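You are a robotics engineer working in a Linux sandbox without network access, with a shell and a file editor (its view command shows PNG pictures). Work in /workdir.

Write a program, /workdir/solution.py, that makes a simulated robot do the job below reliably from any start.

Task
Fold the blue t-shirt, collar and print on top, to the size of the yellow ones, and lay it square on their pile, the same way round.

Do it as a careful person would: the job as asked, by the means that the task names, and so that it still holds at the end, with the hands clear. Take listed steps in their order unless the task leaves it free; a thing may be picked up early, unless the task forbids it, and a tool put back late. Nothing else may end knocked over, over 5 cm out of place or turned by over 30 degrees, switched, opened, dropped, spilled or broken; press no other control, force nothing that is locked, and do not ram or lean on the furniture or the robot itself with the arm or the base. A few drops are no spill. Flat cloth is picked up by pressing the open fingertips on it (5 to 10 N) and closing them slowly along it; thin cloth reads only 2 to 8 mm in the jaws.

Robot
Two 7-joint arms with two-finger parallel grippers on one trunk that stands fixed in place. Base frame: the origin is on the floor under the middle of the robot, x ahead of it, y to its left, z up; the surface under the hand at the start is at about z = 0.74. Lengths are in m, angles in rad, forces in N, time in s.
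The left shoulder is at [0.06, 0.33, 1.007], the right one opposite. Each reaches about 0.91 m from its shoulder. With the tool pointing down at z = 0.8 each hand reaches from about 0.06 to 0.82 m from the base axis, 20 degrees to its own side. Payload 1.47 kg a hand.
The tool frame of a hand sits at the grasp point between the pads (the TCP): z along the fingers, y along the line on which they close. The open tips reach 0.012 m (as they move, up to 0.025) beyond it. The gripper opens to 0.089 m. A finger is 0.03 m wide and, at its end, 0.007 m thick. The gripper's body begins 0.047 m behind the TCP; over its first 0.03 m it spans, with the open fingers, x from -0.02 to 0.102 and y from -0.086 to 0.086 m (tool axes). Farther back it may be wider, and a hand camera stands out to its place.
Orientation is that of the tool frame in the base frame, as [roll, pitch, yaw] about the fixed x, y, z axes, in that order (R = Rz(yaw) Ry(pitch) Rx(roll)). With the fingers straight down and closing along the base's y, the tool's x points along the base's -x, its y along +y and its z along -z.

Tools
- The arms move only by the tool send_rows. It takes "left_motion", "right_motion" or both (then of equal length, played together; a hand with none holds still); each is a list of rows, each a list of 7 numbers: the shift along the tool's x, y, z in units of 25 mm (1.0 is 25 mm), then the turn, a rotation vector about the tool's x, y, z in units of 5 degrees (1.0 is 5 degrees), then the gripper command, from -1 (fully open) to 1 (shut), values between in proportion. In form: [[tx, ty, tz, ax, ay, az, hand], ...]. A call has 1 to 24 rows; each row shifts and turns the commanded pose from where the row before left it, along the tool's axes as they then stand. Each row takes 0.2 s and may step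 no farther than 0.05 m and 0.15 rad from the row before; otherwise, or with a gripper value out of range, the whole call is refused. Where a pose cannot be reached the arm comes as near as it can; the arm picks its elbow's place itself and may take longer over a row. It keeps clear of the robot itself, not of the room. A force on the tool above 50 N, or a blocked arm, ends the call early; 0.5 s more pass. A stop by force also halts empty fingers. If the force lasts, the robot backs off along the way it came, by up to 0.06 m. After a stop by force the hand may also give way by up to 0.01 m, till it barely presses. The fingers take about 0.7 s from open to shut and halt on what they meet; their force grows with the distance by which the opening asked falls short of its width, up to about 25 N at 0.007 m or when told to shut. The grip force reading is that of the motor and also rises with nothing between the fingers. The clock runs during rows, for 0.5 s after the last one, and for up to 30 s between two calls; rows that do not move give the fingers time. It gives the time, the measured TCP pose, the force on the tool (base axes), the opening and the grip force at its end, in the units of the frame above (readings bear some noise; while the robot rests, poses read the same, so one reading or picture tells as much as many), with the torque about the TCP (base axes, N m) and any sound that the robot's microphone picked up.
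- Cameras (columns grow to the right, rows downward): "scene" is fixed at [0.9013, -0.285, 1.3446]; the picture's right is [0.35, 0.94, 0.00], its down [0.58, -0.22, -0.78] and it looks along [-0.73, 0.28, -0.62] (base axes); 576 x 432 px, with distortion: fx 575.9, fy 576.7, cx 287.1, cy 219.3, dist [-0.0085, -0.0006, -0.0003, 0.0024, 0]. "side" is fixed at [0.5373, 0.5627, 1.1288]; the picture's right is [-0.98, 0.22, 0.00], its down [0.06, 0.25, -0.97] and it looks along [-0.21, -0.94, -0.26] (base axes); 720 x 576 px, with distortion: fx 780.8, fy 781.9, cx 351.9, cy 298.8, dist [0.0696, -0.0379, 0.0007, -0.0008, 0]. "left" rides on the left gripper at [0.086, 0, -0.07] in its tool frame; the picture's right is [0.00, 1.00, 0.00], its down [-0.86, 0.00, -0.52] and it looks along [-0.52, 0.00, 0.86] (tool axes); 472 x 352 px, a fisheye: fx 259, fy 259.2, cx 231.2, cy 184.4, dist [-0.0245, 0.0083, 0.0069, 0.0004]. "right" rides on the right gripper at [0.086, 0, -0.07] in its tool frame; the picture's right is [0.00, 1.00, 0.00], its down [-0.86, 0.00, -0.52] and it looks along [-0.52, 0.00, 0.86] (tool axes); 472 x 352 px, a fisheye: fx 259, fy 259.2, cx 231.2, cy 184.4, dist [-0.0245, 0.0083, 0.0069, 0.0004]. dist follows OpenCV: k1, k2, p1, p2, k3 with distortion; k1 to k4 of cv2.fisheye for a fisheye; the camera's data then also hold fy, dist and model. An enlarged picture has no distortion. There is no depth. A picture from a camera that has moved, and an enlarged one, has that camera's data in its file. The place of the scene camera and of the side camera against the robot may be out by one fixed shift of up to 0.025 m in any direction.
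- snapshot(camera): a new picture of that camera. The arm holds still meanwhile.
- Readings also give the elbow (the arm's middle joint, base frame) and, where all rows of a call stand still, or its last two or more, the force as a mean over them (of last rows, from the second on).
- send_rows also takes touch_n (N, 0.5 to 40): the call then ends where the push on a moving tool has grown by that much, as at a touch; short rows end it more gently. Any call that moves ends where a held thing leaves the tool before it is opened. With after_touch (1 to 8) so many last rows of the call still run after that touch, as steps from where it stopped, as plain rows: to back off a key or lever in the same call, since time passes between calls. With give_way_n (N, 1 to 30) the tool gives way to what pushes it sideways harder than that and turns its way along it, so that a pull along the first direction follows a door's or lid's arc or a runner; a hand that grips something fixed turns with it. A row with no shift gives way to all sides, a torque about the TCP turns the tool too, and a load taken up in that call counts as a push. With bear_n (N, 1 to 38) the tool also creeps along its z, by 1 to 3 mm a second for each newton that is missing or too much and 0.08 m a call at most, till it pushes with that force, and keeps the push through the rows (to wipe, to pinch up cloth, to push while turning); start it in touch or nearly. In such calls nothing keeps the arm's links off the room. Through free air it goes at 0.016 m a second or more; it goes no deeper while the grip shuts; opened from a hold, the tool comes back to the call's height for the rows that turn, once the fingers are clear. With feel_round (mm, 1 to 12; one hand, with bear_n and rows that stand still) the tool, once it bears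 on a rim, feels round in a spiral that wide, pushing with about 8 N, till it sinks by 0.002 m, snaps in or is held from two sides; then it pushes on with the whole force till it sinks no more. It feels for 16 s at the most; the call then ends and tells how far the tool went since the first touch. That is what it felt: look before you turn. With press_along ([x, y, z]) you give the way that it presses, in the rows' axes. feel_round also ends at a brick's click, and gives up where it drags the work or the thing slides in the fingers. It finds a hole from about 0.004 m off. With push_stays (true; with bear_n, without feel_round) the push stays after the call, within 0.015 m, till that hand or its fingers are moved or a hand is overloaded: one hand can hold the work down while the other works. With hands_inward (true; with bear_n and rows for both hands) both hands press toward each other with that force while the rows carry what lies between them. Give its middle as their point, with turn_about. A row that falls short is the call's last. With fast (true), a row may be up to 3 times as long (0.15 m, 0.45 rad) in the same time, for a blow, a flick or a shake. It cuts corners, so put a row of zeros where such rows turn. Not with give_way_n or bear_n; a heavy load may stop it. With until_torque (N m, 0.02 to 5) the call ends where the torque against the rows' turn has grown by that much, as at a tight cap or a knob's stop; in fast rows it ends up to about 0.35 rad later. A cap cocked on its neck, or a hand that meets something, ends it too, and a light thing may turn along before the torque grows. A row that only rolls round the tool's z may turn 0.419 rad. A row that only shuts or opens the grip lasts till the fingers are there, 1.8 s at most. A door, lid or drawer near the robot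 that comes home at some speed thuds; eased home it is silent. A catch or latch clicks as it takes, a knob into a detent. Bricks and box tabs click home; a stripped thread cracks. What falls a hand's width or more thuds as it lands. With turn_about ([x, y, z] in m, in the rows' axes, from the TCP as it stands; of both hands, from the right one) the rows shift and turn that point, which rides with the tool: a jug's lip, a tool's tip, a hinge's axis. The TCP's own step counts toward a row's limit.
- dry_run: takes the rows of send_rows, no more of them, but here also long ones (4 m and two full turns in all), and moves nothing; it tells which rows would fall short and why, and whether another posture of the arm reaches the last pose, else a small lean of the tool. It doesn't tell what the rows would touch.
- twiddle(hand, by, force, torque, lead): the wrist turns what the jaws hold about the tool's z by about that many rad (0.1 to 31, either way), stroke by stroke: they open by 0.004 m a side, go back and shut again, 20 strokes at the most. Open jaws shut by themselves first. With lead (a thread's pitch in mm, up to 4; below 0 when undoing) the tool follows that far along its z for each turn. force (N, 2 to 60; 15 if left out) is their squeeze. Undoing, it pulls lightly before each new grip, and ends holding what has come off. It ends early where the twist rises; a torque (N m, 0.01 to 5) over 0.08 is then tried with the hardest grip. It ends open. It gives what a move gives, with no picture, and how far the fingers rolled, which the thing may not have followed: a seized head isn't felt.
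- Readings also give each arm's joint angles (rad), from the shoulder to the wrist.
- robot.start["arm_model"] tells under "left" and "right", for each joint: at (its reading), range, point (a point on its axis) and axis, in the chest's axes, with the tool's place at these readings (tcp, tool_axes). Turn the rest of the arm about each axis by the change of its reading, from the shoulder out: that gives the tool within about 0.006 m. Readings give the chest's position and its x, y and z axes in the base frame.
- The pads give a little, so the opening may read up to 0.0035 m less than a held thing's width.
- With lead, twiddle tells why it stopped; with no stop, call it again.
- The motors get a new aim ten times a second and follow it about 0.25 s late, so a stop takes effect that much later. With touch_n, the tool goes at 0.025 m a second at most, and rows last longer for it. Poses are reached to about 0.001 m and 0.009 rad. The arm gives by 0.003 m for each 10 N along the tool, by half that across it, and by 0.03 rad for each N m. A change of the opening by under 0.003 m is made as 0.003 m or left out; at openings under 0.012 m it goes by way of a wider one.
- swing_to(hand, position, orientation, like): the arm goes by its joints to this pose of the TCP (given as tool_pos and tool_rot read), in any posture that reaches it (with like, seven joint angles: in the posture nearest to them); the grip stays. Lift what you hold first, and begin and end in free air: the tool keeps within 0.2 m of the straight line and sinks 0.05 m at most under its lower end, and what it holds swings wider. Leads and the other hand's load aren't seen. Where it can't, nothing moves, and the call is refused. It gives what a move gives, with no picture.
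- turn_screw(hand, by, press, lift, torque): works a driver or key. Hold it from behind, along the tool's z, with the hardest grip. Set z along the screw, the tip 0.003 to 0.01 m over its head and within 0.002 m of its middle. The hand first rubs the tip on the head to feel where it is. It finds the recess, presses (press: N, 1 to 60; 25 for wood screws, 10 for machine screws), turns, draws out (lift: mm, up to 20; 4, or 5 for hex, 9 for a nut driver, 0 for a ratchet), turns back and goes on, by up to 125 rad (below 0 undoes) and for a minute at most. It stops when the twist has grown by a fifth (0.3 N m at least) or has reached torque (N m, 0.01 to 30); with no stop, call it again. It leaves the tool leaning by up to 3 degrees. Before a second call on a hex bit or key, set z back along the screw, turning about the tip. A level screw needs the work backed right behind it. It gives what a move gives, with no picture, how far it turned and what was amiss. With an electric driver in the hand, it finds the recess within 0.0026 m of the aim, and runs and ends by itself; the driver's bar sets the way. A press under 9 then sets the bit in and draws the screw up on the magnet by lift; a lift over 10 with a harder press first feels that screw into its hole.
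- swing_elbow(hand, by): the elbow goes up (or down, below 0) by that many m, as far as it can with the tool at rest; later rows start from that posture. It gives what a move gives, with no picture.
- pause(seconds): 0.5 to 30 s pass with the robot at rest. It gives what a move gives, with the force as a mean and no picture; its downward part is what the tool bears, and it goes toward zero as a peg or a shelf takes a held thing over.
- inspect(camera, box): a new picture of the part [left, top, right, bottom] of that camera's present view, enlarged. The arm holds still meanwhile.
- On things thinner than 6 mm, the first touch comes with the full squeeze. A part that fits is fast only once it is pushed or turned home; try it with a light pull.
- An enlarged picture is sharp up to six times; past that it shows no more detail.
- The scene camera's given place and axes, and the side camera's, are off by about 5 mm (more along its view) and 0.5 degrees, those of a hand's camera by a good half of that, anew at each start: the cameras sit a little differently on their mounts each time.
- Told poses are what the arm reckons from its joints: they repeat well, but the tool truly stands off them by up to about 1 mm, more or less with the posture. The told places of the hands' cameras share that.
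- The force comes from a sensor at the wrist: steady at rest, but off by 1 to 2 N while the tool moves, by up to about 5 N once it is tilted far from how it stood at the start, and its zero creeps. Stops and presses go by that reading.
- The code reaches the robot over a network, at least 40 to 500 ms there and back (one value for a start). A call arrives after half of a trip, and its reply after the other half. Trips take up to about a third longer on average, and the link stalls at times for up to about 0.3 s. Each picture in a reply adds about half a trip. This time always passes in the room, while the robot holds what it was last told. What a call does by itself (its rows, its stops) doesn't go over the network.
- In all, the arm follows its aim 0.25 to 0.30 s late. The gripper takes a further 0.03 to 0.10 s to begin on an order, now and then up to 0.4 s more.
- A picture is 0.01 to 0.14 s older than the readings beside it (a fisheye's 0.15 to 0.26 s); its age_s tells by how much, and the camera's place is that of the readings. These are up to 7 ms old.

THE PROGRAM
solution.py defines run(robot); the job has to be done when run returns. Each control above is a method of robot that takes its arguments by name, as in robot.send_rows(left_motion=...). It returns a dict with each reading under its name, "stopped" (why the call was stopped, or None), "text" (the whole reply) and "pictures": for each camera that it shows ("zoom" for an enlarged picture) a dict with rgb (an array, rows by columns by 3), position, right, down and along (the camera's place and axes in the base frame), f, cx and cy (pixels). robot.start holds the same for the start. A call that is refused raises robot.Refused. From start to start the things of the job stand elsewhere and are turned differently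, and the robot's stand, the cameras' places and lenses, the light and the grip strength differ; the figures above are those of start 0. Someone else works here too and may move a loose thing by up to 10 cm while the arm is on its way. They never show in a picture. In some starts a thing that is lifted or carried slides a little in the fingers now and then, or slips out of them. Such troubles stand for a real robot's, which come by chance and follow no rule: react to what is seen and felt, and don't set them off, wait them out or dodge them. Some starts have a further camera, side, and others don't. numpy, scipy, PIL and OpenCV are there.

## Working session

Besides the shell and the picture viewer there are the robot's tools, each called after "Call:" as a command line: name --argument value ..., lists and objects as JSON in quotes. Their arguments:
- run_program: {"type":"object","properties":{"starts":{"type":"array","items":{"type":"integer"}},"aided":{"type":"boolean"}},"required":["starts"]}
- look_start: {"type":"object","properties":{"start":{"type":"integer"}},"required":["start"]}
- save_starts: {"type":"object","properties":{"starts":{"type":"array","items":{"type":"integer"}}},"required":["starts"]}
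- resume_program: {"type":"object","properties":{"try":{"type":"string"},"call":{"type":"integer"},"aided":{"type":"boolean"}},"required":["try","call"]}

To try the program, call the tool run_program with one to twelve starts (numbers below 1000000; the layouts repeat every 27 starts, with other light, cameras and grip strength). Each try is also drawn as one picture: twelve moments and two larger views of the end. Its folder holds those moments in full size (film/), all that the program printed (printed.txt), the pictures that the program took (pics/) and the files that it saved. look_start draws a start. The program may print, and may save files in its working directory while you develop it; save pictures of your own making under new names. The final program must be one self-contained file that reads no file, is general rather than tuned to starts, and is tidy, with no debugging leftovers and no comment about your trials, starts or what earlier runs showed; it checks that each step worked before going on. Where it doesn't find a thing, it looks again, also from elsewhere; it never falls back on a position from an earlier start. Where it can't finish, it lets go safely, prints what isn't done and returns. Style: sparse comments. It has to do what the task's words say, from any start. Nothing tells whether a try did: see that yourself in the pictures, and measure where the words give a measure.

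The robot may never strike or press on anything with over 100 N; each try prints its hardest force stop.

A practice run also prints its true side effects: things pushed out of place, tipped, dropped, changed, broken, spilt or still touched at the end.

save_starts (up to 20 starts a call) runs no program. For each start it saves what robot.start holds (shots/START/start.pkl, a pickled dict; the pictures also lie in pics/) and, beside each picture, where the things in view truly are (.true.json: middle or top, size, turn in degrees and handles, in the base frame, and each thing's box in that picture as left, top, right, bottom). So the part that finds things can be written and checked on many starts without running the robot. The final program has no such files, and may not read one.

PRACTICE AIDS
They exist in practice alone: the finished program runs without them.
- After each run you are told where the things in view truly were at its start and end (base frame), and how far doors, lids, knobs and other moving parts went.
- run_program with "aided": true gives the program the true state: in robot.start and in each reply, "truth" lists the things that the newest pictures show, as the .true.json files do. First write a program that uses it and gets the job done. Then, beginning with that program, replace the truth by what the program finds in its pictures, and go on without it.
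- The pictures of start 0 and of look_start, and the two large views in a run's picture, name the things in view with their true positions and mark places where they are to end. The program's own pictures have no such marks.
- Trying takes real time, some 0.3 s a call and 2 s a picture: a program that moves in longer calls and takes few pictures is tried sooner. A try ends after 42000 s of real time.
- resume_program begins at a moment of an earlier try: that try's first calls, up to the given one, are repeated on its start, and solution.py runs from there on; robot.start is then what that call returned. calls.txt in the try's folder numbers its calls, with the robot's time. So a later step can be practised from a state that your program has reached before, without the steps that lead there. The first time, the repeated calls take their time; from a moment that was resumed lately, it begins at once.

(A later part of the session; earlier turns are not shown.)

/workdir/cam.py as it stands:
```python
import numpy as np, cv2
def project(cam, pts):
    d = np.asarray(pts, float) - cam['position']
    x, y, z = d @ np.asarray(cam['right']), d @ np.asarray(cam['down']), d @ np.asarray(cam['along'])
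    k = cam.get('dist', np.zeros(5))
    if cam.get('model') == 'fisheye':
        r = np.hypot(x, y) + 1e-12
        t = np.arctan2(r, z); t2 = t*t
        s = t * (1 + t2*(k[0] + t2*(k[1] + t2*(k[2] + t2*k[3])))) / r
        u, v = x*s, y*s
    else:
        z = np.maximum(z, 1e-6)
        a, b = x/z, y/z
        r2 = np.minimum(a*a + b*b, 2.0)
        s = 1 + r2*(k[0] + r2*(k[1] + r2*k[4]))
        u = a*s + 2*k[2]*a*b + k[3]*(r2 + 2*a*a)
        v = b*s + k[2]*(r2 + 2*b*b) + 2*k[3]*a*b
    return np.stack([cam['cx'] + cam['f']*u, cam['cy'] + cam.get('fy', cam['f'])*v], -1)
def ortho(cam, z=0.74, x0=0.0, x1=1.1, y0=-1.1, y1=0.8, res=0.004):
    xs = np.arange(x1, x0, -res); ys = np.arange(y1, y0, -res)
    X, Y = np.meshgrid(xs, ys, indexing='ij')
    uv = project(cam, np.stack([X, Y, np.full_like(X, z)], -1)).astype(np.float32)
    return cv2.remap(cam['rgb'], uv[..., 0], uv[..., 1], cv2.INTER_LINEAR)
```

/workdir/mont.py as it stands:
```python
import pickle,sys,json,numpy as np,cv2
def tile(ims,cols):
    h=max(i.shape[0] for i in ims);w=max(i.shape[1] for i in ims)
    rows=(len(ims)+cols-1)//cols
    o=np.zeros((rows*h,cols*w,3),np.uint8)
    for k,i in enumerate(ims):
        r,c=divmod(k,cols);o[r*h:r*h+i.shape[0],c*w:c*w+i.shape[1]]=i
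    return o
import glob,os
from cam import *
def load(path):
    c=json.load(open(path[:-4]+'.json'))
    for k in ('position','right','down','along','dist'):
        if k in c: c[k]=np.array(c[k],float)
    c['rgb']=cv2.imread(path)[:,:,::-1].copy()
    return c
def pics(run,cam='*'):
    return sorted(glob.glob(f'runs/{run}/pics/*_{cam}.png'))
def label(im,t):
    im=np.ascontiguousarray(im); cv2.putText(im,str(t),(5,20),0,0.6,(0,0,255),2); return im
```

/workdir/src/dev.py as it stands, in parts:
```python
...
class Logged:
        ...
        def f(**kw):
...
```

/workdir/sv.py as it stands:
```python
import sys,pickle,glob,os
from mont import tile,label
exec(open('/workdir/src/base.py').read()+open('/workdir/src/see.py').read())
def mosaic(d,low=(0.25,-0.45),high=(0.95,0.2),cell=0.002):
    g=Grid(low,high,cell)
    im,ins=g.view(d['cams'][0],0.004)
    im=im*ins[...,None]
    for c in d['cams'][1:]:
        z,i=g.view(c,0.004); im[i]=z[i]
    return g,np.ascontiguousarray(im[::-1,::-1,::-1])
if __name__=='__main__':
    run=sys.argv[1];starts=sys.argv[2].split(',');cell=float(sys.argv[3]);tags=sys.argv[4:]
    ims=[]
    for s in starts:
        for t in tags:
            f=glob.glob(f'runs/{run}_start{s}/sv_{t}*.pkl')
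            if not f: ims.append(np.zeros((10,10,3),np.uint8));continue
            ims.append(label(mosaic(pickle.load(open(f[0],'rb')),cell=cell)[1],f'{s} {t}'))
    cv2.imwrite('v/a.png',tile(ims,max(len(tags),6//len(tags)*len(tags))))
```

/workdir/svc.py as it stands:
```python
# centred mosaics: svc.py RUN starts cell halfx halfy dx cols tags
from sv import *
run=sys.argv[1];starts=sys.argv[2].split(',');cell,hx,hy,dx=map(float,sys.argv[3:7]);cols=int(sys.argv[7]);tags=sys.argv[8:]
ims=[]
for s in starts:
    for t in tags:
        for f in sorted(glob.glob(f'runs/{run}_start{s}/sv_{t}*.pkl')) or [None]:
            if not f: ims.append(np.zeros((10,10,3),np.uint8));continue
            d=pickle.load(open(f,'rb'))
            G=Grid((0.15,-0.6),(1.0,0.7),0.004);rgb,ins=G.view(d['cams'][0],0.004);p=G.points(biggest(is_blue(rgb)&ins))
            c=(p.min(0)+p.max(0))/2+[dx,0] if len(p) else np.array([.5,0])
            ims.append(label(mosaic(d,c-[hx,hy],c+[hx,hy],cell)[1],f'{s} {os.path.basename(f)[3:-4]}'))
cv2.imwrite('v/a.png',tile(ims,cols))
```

View /workdir/v/b.png

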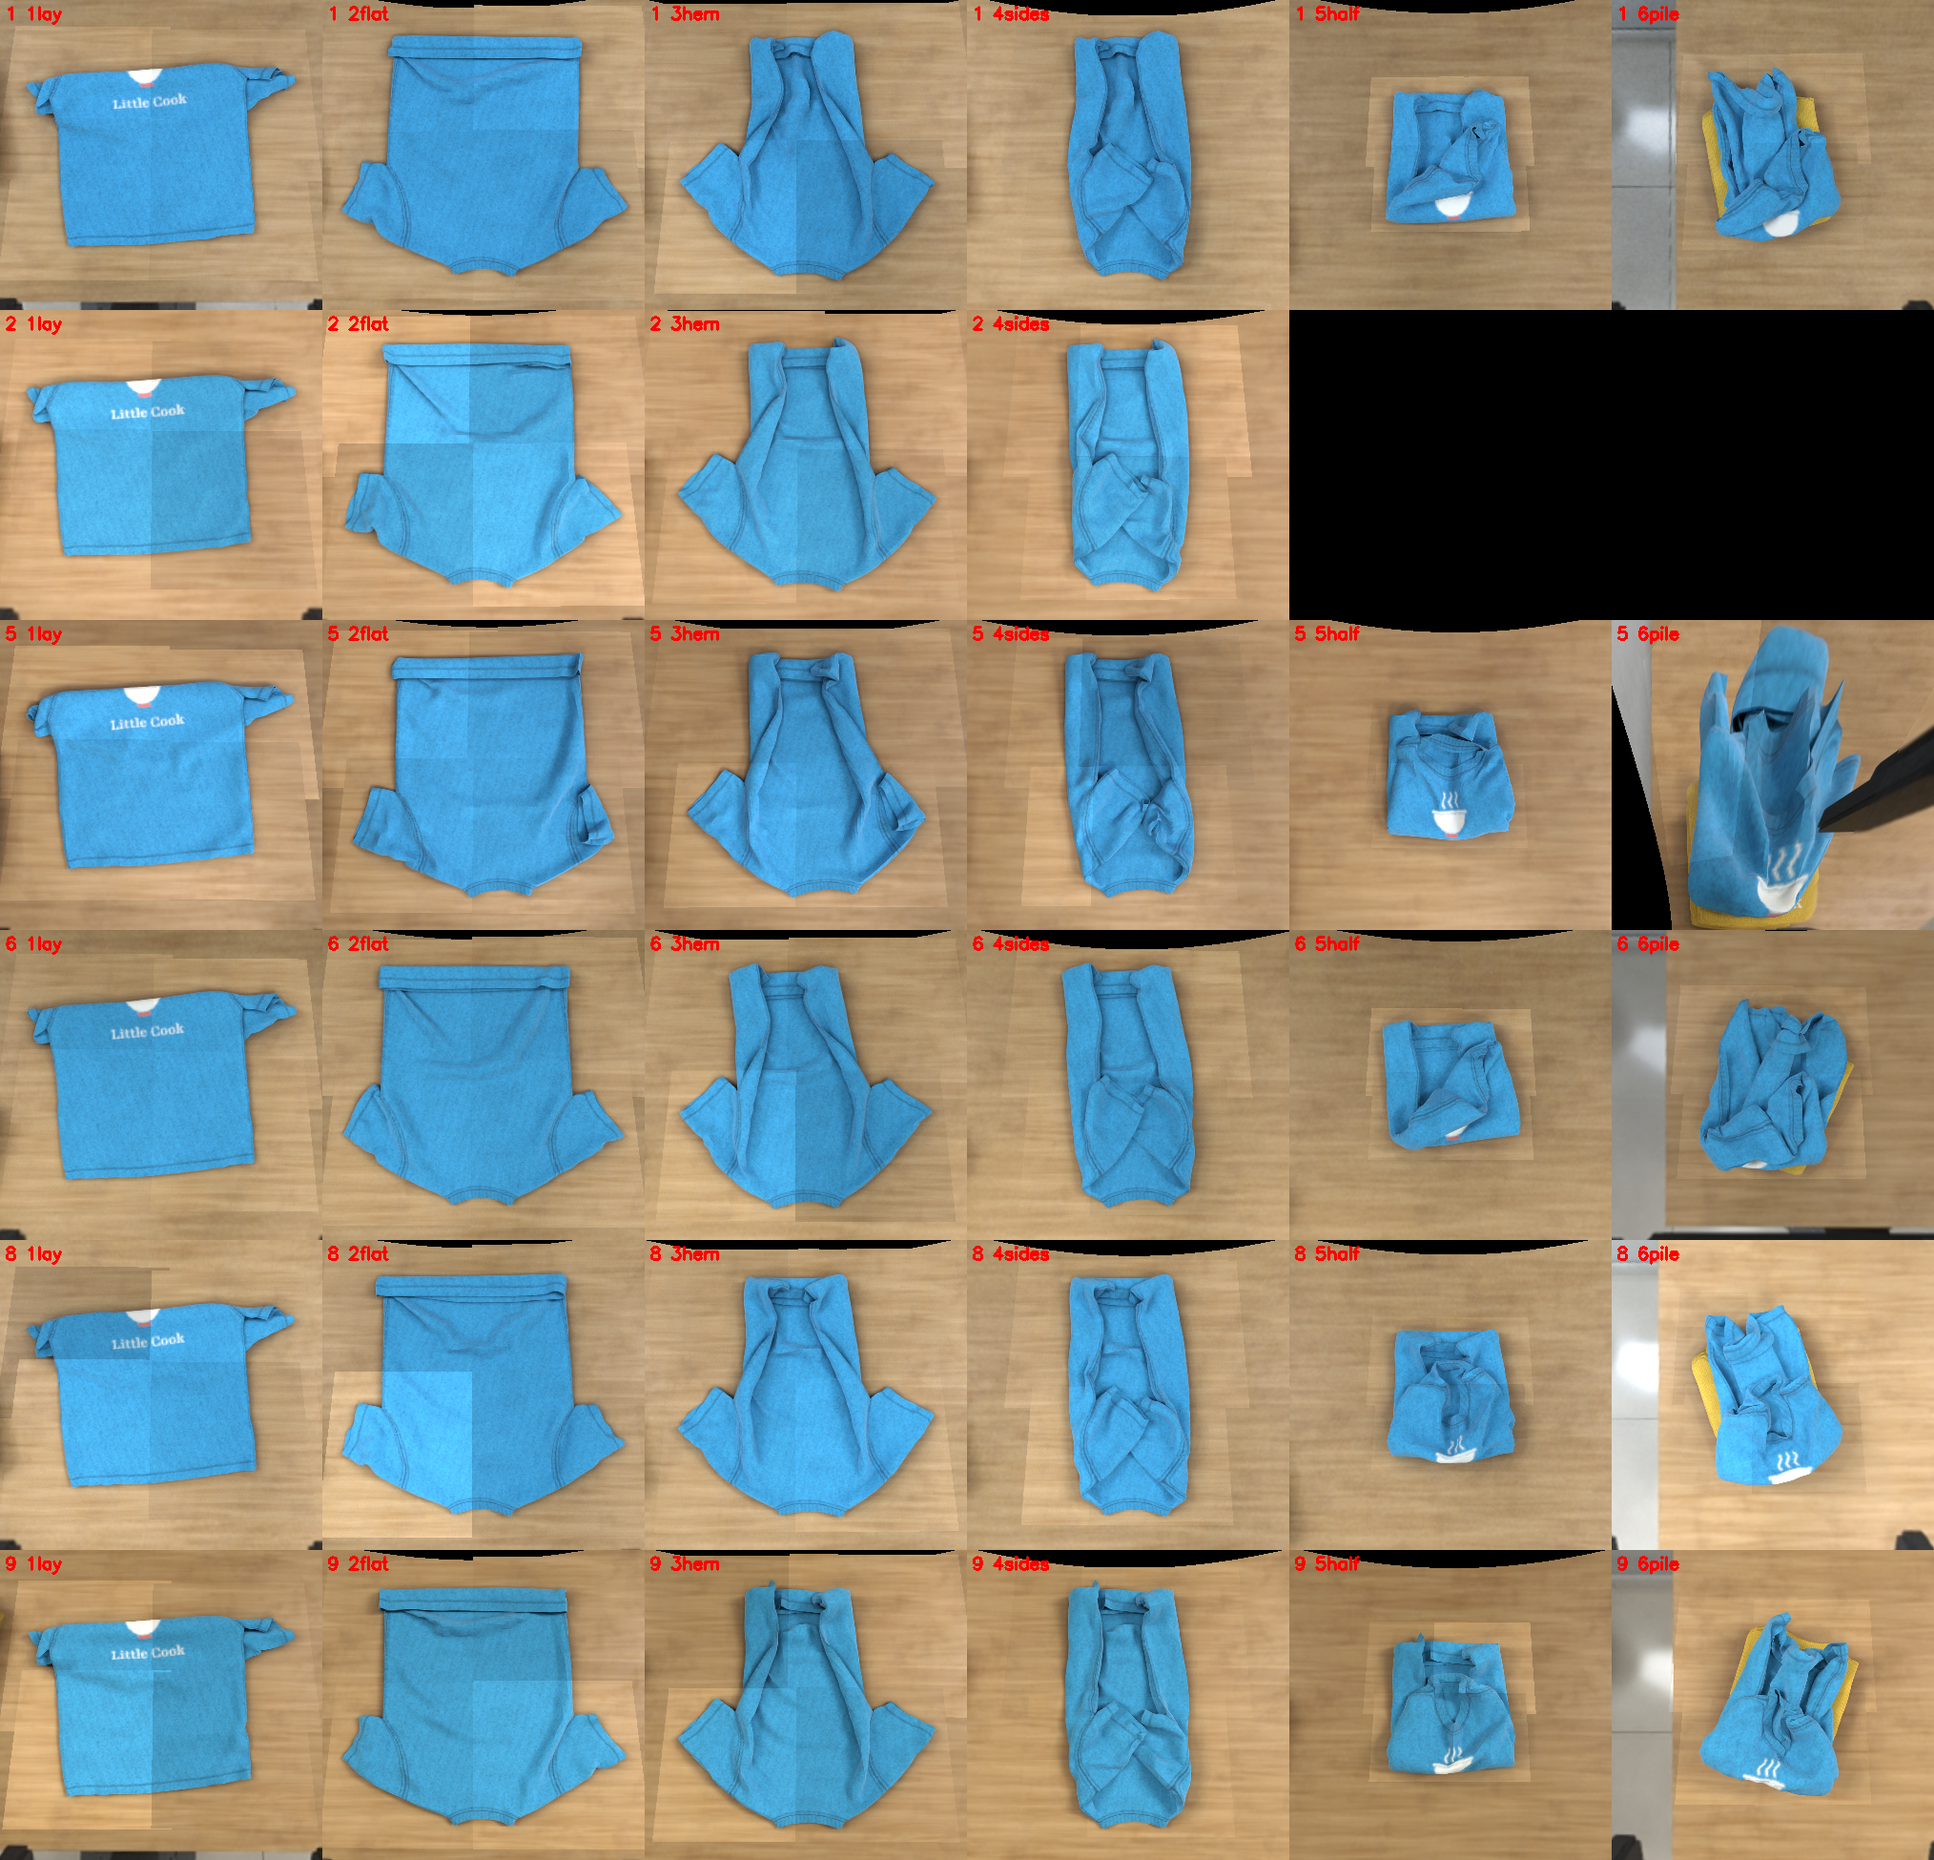

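View /workdir/v/a.png

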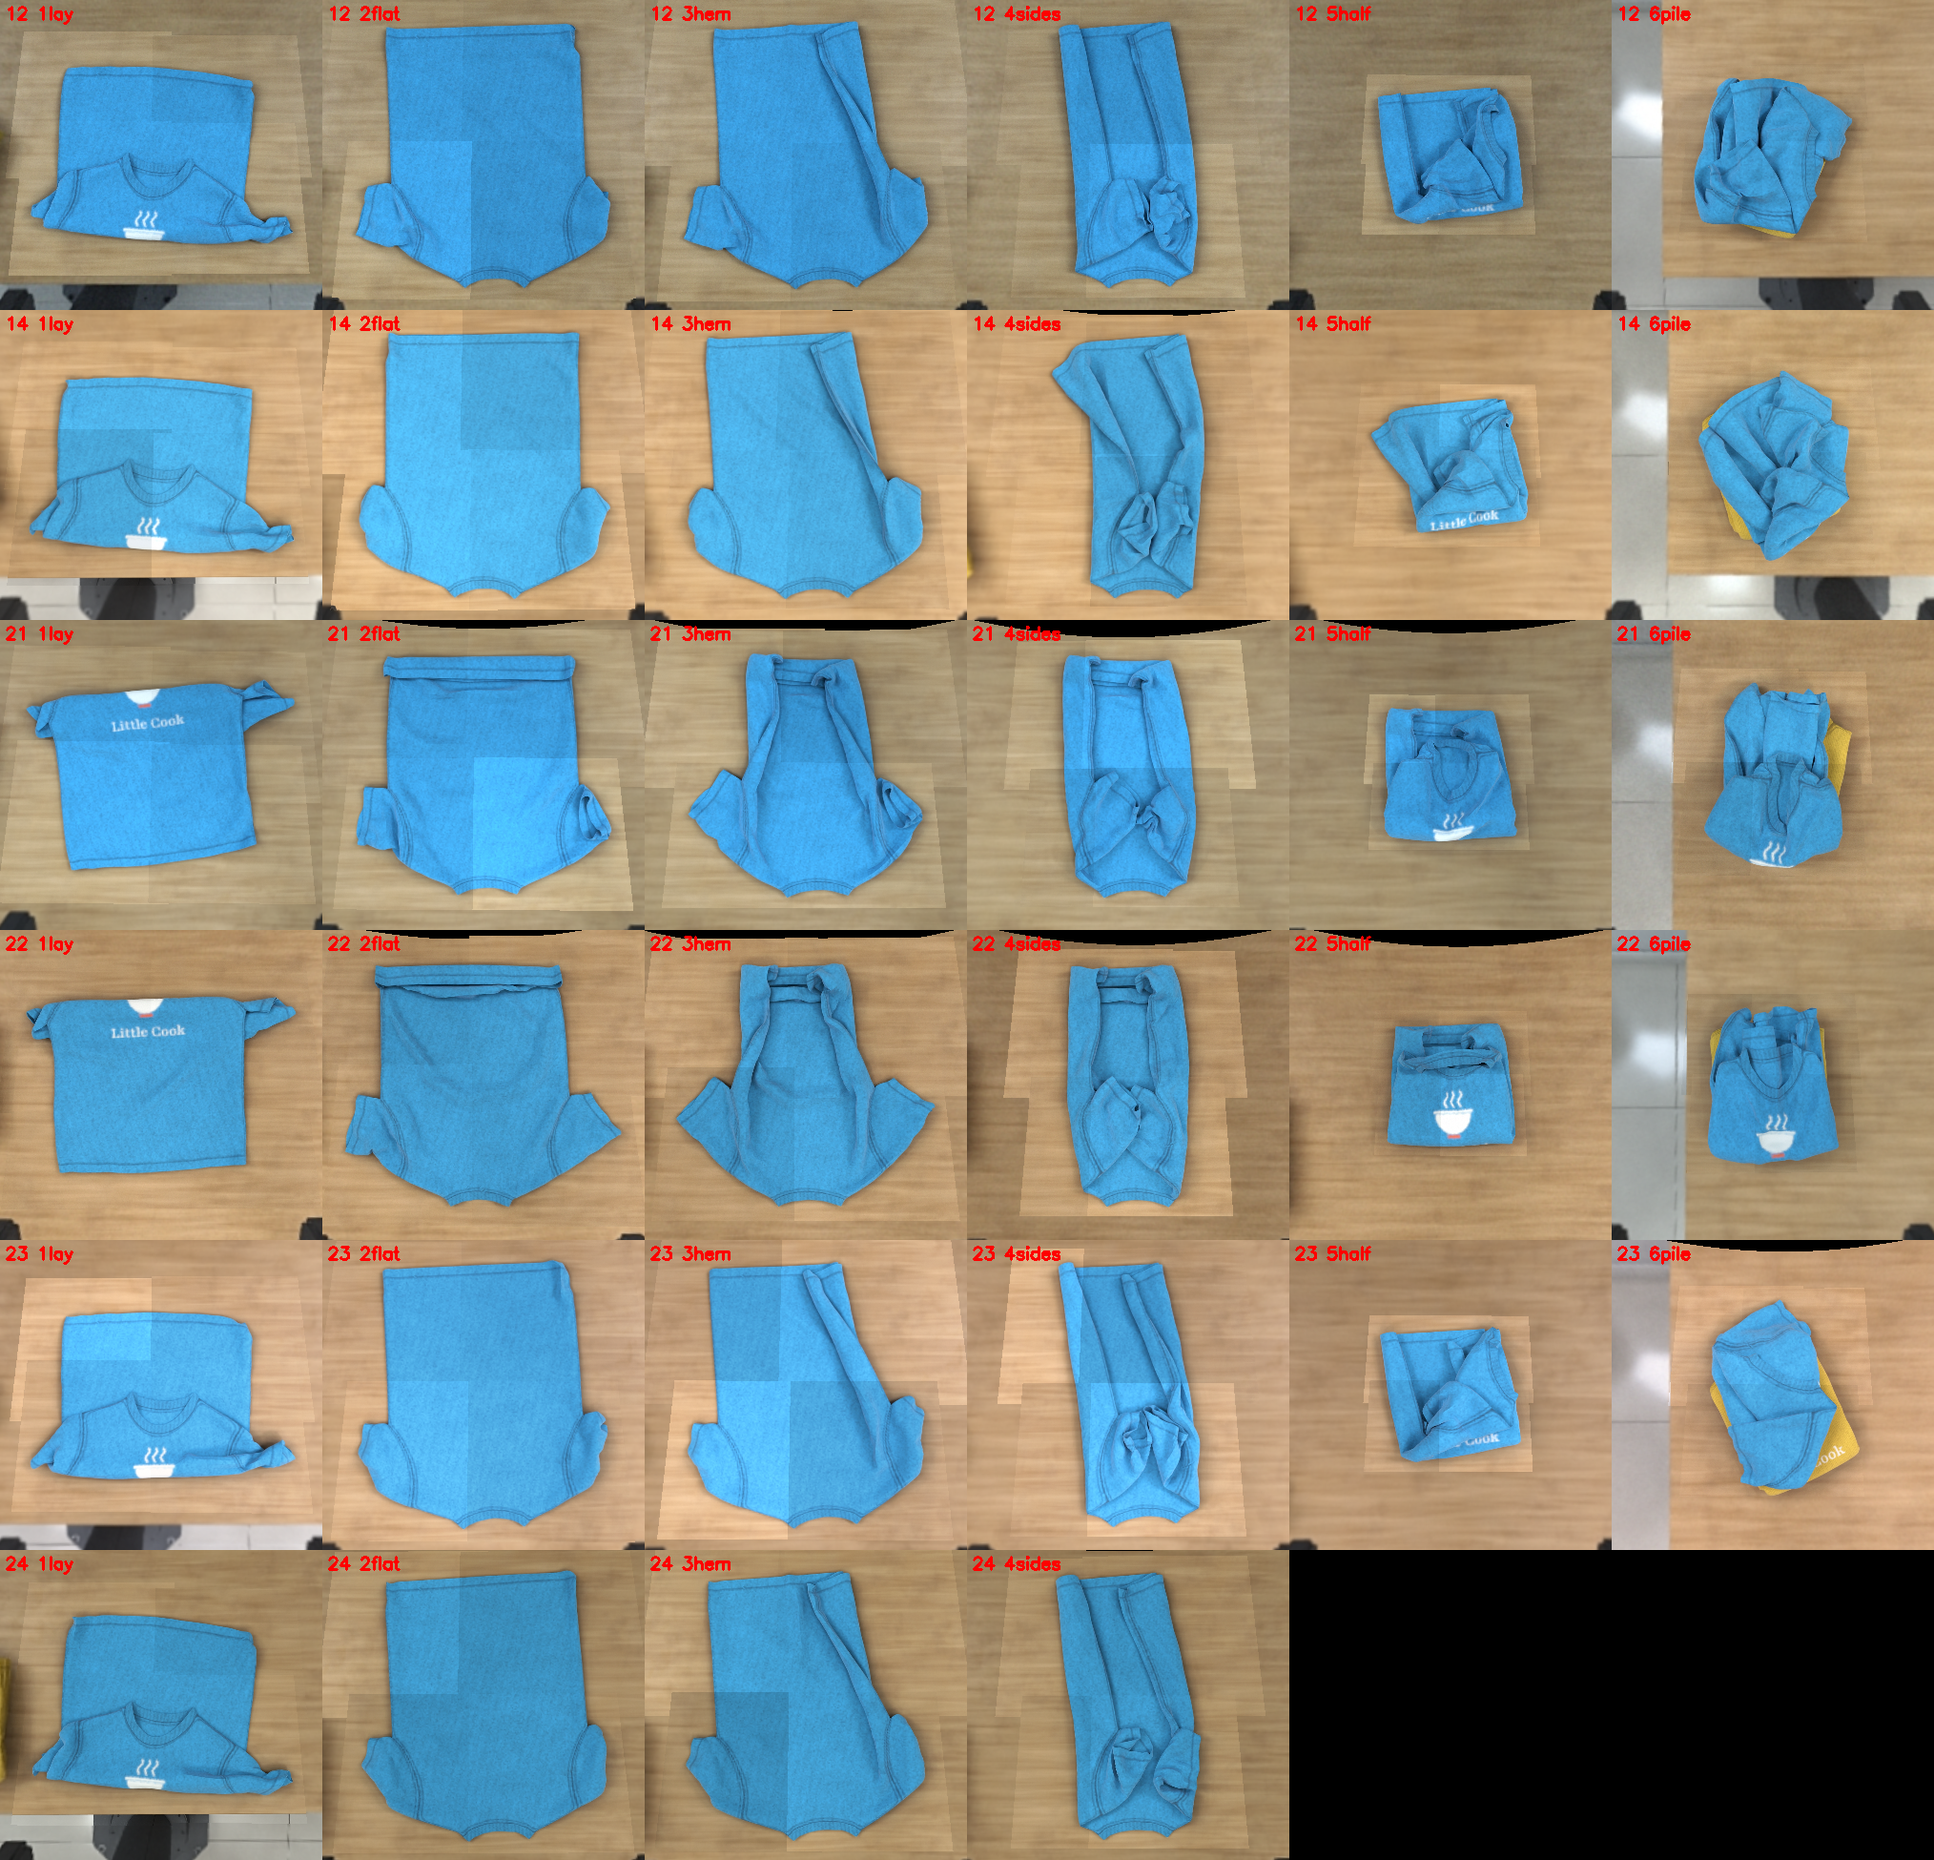

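```bash
cd /workdir
for s in 1 2 5 6 8 9 21 22 12 14 23 24; do echo $s $(grep PINCH runs/007_start$s/log.txt | sed 's/.*} \(\[[^]]*\]\) gap.*/\1/' | tr '\n' ' '); done; sed -n '/2flat/,/3hem/p' runs/007_start14/log.txt | cut -c1-250 | grep -v SURVEY;  sed -n '/4sides/,/5half/p' runs/007_start6/log.txt | cut -c1-300 | grep -v SURVEY; sed -n '/4sides/,$p' runs/007_start22/log.txt | cut -c1-300 | grep -v SURVEY
```

```text
1 [0.0065, 0.0051] [0.0035, 0.0041] [0.0019] [0.0008] [0.0019] [0.0024] [0.0, 0.0035] [0.0084]
2 [0.0068, 0.0053] [0.0029, 0.0024] [0.002] [0.0033] [0.0033] [0.0033] [0.0, 0.0029]
5 [0.0064, 0.006] [0.0032, 0.0044] [0.0032] [0.0023] [0.0036] [0.0029] [0.0032, 0.0036] [0.0064]
6 [0.0065, 0.0049] [0.003, 0.0023] [0.0019] [0.0015] [0.0023] [0.0023] [0.0008, 0.003] [0.0122]
8 [0.0067, 0.0052] [0.0029, 0.0061] [0.002] [0.002] [0.0023] [0.0035] [0.0029] [0.0087]
9 [0.0072, 0.0051] [0.0036, 0.0036] [0.0045] [0.0021] [0.0021] [0.0036] [0.0033] [0.012]
21 [0.0071, 0.0048] [0.0027, 0.0048] [0.0027] [0.0024] [0.0041] [0.0027] [0.0037] [0.0095]
22 [0.0064, 0.0048] [0.0024, 0.0032] [0.0029] [0.0024] [0.004] [0.0029] [0.0032, 0.0029] [0.0083]
12 [0.0064, 0.0048] [0.0024, 0.0028] [0.0028] [0.0] [0.002] [0.0024] [0.0, 0.0024] [0.0064]
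14 [0.0065, 0.0053] [0.0053, 0.0025] [0.0025] [0.0] [0.004] [0.0028] [0.0012, 0.0043] [0.0133]
23 [0.0065, 0.0053] [0.0025, 0.004] [0.004] [0.0] [0.0031] [0.0037] [0.0, 0.0037] [0.0077]
24 [0.0068, 0.0047] [0.004, 0.0029] [0.0029] [0.0] [0.0025] [0.0036] [0.0, 0.0032]
 41 send_[13] t=92.1 real=13 L 0.328 0.469 1.175 w0.0883 F[-0.3, -0.3, 0.2] | R 0.762 -0.296 0.772 w0.0357 F[0.3, 0.2, 0.2] 
 42 send_[6] t=94.5 real=22 L 0.328 0.470 1.175 w0.0883 F[-0.2, 0.0, 0.3] | R 0.764 -0.294 0.767 w0.0025 F[0.0, 1.7, 6.7] 
PINCH {'right': (array([ 0.76316993, -0.2959919 ]), -3.1427788926537854)} [0.0025] gap 0.5097759911473434 [[-0.056, 0.369, 1.2778], [0.3389, -0.2528, 1.0749]]
 43 send_[6] t=96.7 real=28 L 0.328 0.469 1.175 w0.0883 F[0.0, -0.1, 0.2] | R 0.760 -0.186 0.775 w0.0025 F[0.2, -0.1, 0.2] 
 44 send_[7] t=99.0 real=20 L 0.328 0.469 1.175 w0.0883 F[0.0, -0.2, 0.2] | R 0.759 -0.189 0.894 w0.0357 F[0.3, -0.3, -0.4] 
 45 send_[14] t=102.7 real=3 L 0.328 0.469 1.175 w0.0883 F[-0.2, -0.2, 0.3] | R 0.330 -0.471 1.174 w0.0357 F[0.4, -0.2, 0.3] 
 46 send_[19] t=107.7 real=10 L 0.755 0.016 0.774 w0.0357 F[-0.1, -0.1, 0.9] | R 0.330 -0.470 1.175 w0.0357 F[0.3, 0.1, 0.2] 
 47 send_[6] t=110.1 real=27 L 0.759 0.014 0.770 w0.0000 F[-1.1, -0.2, 5.8] | R 0.330 -0.470 1.175 w0.0357 F[0.3, 0.0, 0.3] 
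PINCH {'left': (array([0.76205706, 0.01599044]), 3.140406414525801)} [0.0] gap 0.41047628637283284 [[0.3138, 0.1939, 1.0799], [-0.0431, -0.4879, 1.2371]]
 48 send_[10] t=112.9 real=16 L 0.749 -0.109 0.772 w0.0000 F[-0.2, 0.4, 0.3] | R 0.330 -0.470 1.175 w0.0357 F[0.3, -0.1, 0.4] 
 49 send_[7] t=116.0 real=16 L 0.749 -0.108 0.891 w0.0360 F[-0.5, 0.6, 1.2] | R 0.330 -0.470 1.175 w0.0357 F[0.4, 0.0, 0.4] 
 50 send_[23] t=121.6 real=4 L 0.331 0.471 1.174 w0.0887 F[0.0, -0.2, 0.1] | R 0.517 -0.150 1.184 w0.0883 F[0.5, 0.0, 0.6] 
 51 pause[0] t=122.9 real=1 L 0.331 0.471 1.174 w0.0887 F[-0.1, -0.1, 0.1] | R 0.517 -0.150 1.184 w0.0883 F[0.5, 0.0, 0.8] 
 71 send_[18] t=151.8 real=11 L 0.390 -0.105 0.771 w0.0395 F[0.4, -0.1, 0.9] | R 0.392 -0.255 0.771 w0.0403 F[0.3, 0.0, 0.7] 
 72 send_[6] t=158.9 real=103 L 0.394 -0.107 0.769 w0.0008 F[2.3, -0.1, 6.9] | R 0.395 -0.253 0.769 w0.0030 F[1.0, -0.8, 6.8] 
PINCH {'left': (array([ 0.38953593, -0.10977585]), 1.609348644143235), 'right': (array([ 0.39038725, -0.24984712]), -4.673836663036351)} [0.0008, 0.003] gap 0.01658075394625281 [[0.2149, 0.2191, 1.236], [0.1161, -0.3169, 1.299]]
 73 send_[8] t=161.3 real=49 L 0.546 -0.100 0.900 w0.0004 F[0.3, 0.2, 0.1] | R 0.546 -0.248 0.902 w0.0027 F[0.5, -0.2, -0.1] 
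 76 send_[8] t=164.9 real=67 L 0.701 -0.092 0.790 w0.0004 F[0.8, 0.0, 0.3] | R 0.706 -0.240 0.791 w0.0027 F[0.3, -0.3, 0.5] 
 77 send_[7] t=167.4 real=34 L 0.721 -0.088 0.909 w0.0399 F[0.9, 0.4, 0.1] | R 0.729 -0.240 0.912 w0.0395 F[0.5, 0.0, 0.0] 
 78 send_[24] t=172.9 real=4 L 0.328 0.468 1.174 w0.0889 F[0.1, 0.1, 0.6] | R 0.620 -0.190 1.129 w0.0638 F[0.6, 0.0, -0.5] 
 79 send_[6] t=174.8 real=2 L 0.328 0.468 1.174 w0.0889 F[0.0, 0.3, 0.8] | R 0.565 -0.175 1.184 w0.0889 F[0.0, 0.4, 0.0] 
 80 pause[0] t=175.9 real=1 L 0.328 0.468 1.174 w0.0889 F[-0.1, 0.1, 0.8] | R 0.566 -0.175 1.184 w0.0889 F[-0.2, 0.3, 0.1] 
 71 send_[18] t=167.8 real=21 L 0.396 0.032 0.772 w0.0397 F[0.2, 0.1, 0.0] | R 0.381 -0.116 0.772 w0.0400 F[0.2, 0.0, 0.2] 
 72 send_[6] t=174.9 real=131 L 0.398 0.030 0.769 w0.0032 F[1.2, 0.5, 6.6] | R 0.383 -0.114 0.769 w0.0029 F[1.9, 0.6, 7.0] 
PINCH {'left': (array([0.39547668, 0.027445  ]), 4.759031223724241), 'right': (array([ 0.3805432 , -0.11340446]), -4.665746737045138)} [0.0032, 0.0029] gap 0.07797007080798618 [[0.2149, 0.322, 1.261], [0.0981, -0.2311, 1.2849]]
 73 send_[8] t=177.4 real=41 L 0.549 0.038 0.899 w0.0024 F[0.0, 0.0, -0.1] | R 0.534 -0.110 0.898 w0.0024 F[-0.3, 0.3, -0.1] 
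 76 send_[8] t=180.1 real=47 L 0.706 0.045 0.792 w0.0024 F[-0.3, -0.3, 0.5] | R 0.690 -0.103 0.791 w0.0024 F[-0.2, 0.3, 0.5] 
 77 send_[7] t=183.0 real=48 L 0.725 0.048 0.909 w0.0400 F[0.4, 0.2, 0.2] | R 0.712 -0.103 0.910 w0.0397 F[-0.1, 0.1, 0.2] 
 78 send_[24] t=189.4 real=4 L 0.329 0.470 1.174 w0.0888 F[0.2, 0.3, 0.0] | R 0.586 -0.049 1.157 w0.0765 F[0.2, 0.1, 0.3] 
 79 send_[3] t=190.7 real=1 L 0.329 0.470 1.174 w0.0888 F[0.3, 0.2, 0.4] | R 0.562 -0.041 1.184 w0.0888 F[0.4, 0.2, 0.3] 
 80 pause[0] t=191.9 real=1 L 0.329 0.470 1.174 w0.0888 F[0.2, 0.3, 0.3] | R 0.561 -0.041 1.185 w0.0888 F[0.2, 0.4, 0.3] 
 88 send_[13] t=196.7 real=2 L 0.329 0.471 1.174 w0.0888 F[-0.2, 0.2, 0.1] | R 0.328 -0.470 1.177 w0.0888 F[0.0, 0.4, 0.5] 
 89 send_[18] t=201.0 real=9 L 0.577 -0.036 0.773 w0.0547 F[-0.3, -0.4, 2.4] | R 0.328 -0.469 1.177 w0.0888 F[-0.2, 0.1, 0.0] 
 90 send_[6] t=203.9 real=63 L 0.580 -0.035 0.774 w0.0083 F[2.1, -0.2, 7.4] | R 0.328 -0.469 1.177 w0.0888 F[-0.1, 0.2, 0.0] 
PINCH {'left': (array([ 0.57597048, -0.03508756]), 4.759031223724241)} [0.0083] gap 0.34566673726596053 [[0.321, 0.2792, 1.1401], [-0.0309, -0.5141, 1.2221]]
 93 send_[24] t=209.8 real=133 L 0.684 0.279 1.051 w0.0080 F[0.2, -0.5, -0.3] | R 0.328 -0.469 1.177 w0.0888 F[-0.3, 0.2, 0.0] 
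 94 send_[5] t=211.5 real=34 L 0.692 0.337 0.991 w0.0080 F[0.3, -0.1, -0.1] | R 0.328 -0.469 1.177 w0.0888 F[-0.3, 0.2, 0.1] 
 97 send_[13] t=215.2 real=68 L 0.451 0.319 0.818 w0.0080 F[2.2, -0.1, 5.0] | R 0.328 -0.469 1.177 w0.0888 F[-0.3, 0.2, -0.1] 
100 send_[7] t=217.9 real=38 L 0.449 0.319 0.937 w0.0552 F[0.3, 0.3, 0.4] | R 0.328 -0.469 1.177 w0.0888 F[-0.2, 0.5, -0.1] 
101 send_[18] t=222.2 real=3 L 0.492 0.327 1.184 w0.0864 F[0.5, 0.5, 0.4] | R 0.331 -0.470 1.176 w0.0888 F[-0.2, 0.3, -0.2] 
102 pause[0] t=223.3 real=1 L 0.492 0.327 1.184 w0.0864 F[0.5, 0.6, 0.3] | R 0.331 -0.470 1.176 w0.0888 F[-0.2, 0.2, -0.2] 
```

```bash
cd /workdir && python3 - <<'EOF'
import cv2,glob
from mont import *
ims=[]
for s in (22,5):
    for c in ('scene','side'):
        fs=sorted(glob.glob(f'runs/007_start{s}/pics/*_{c}.png'))[2:]
        ims+=[label(cv2.resize(cv2.imread(f),(330,255)),f'{s} {f.split("/")[-1][:3]}') for f in fs[:6]]
cv2.imwrite('v/a.png',tile(ims,6))
EOF
```

```text
(no output)
```

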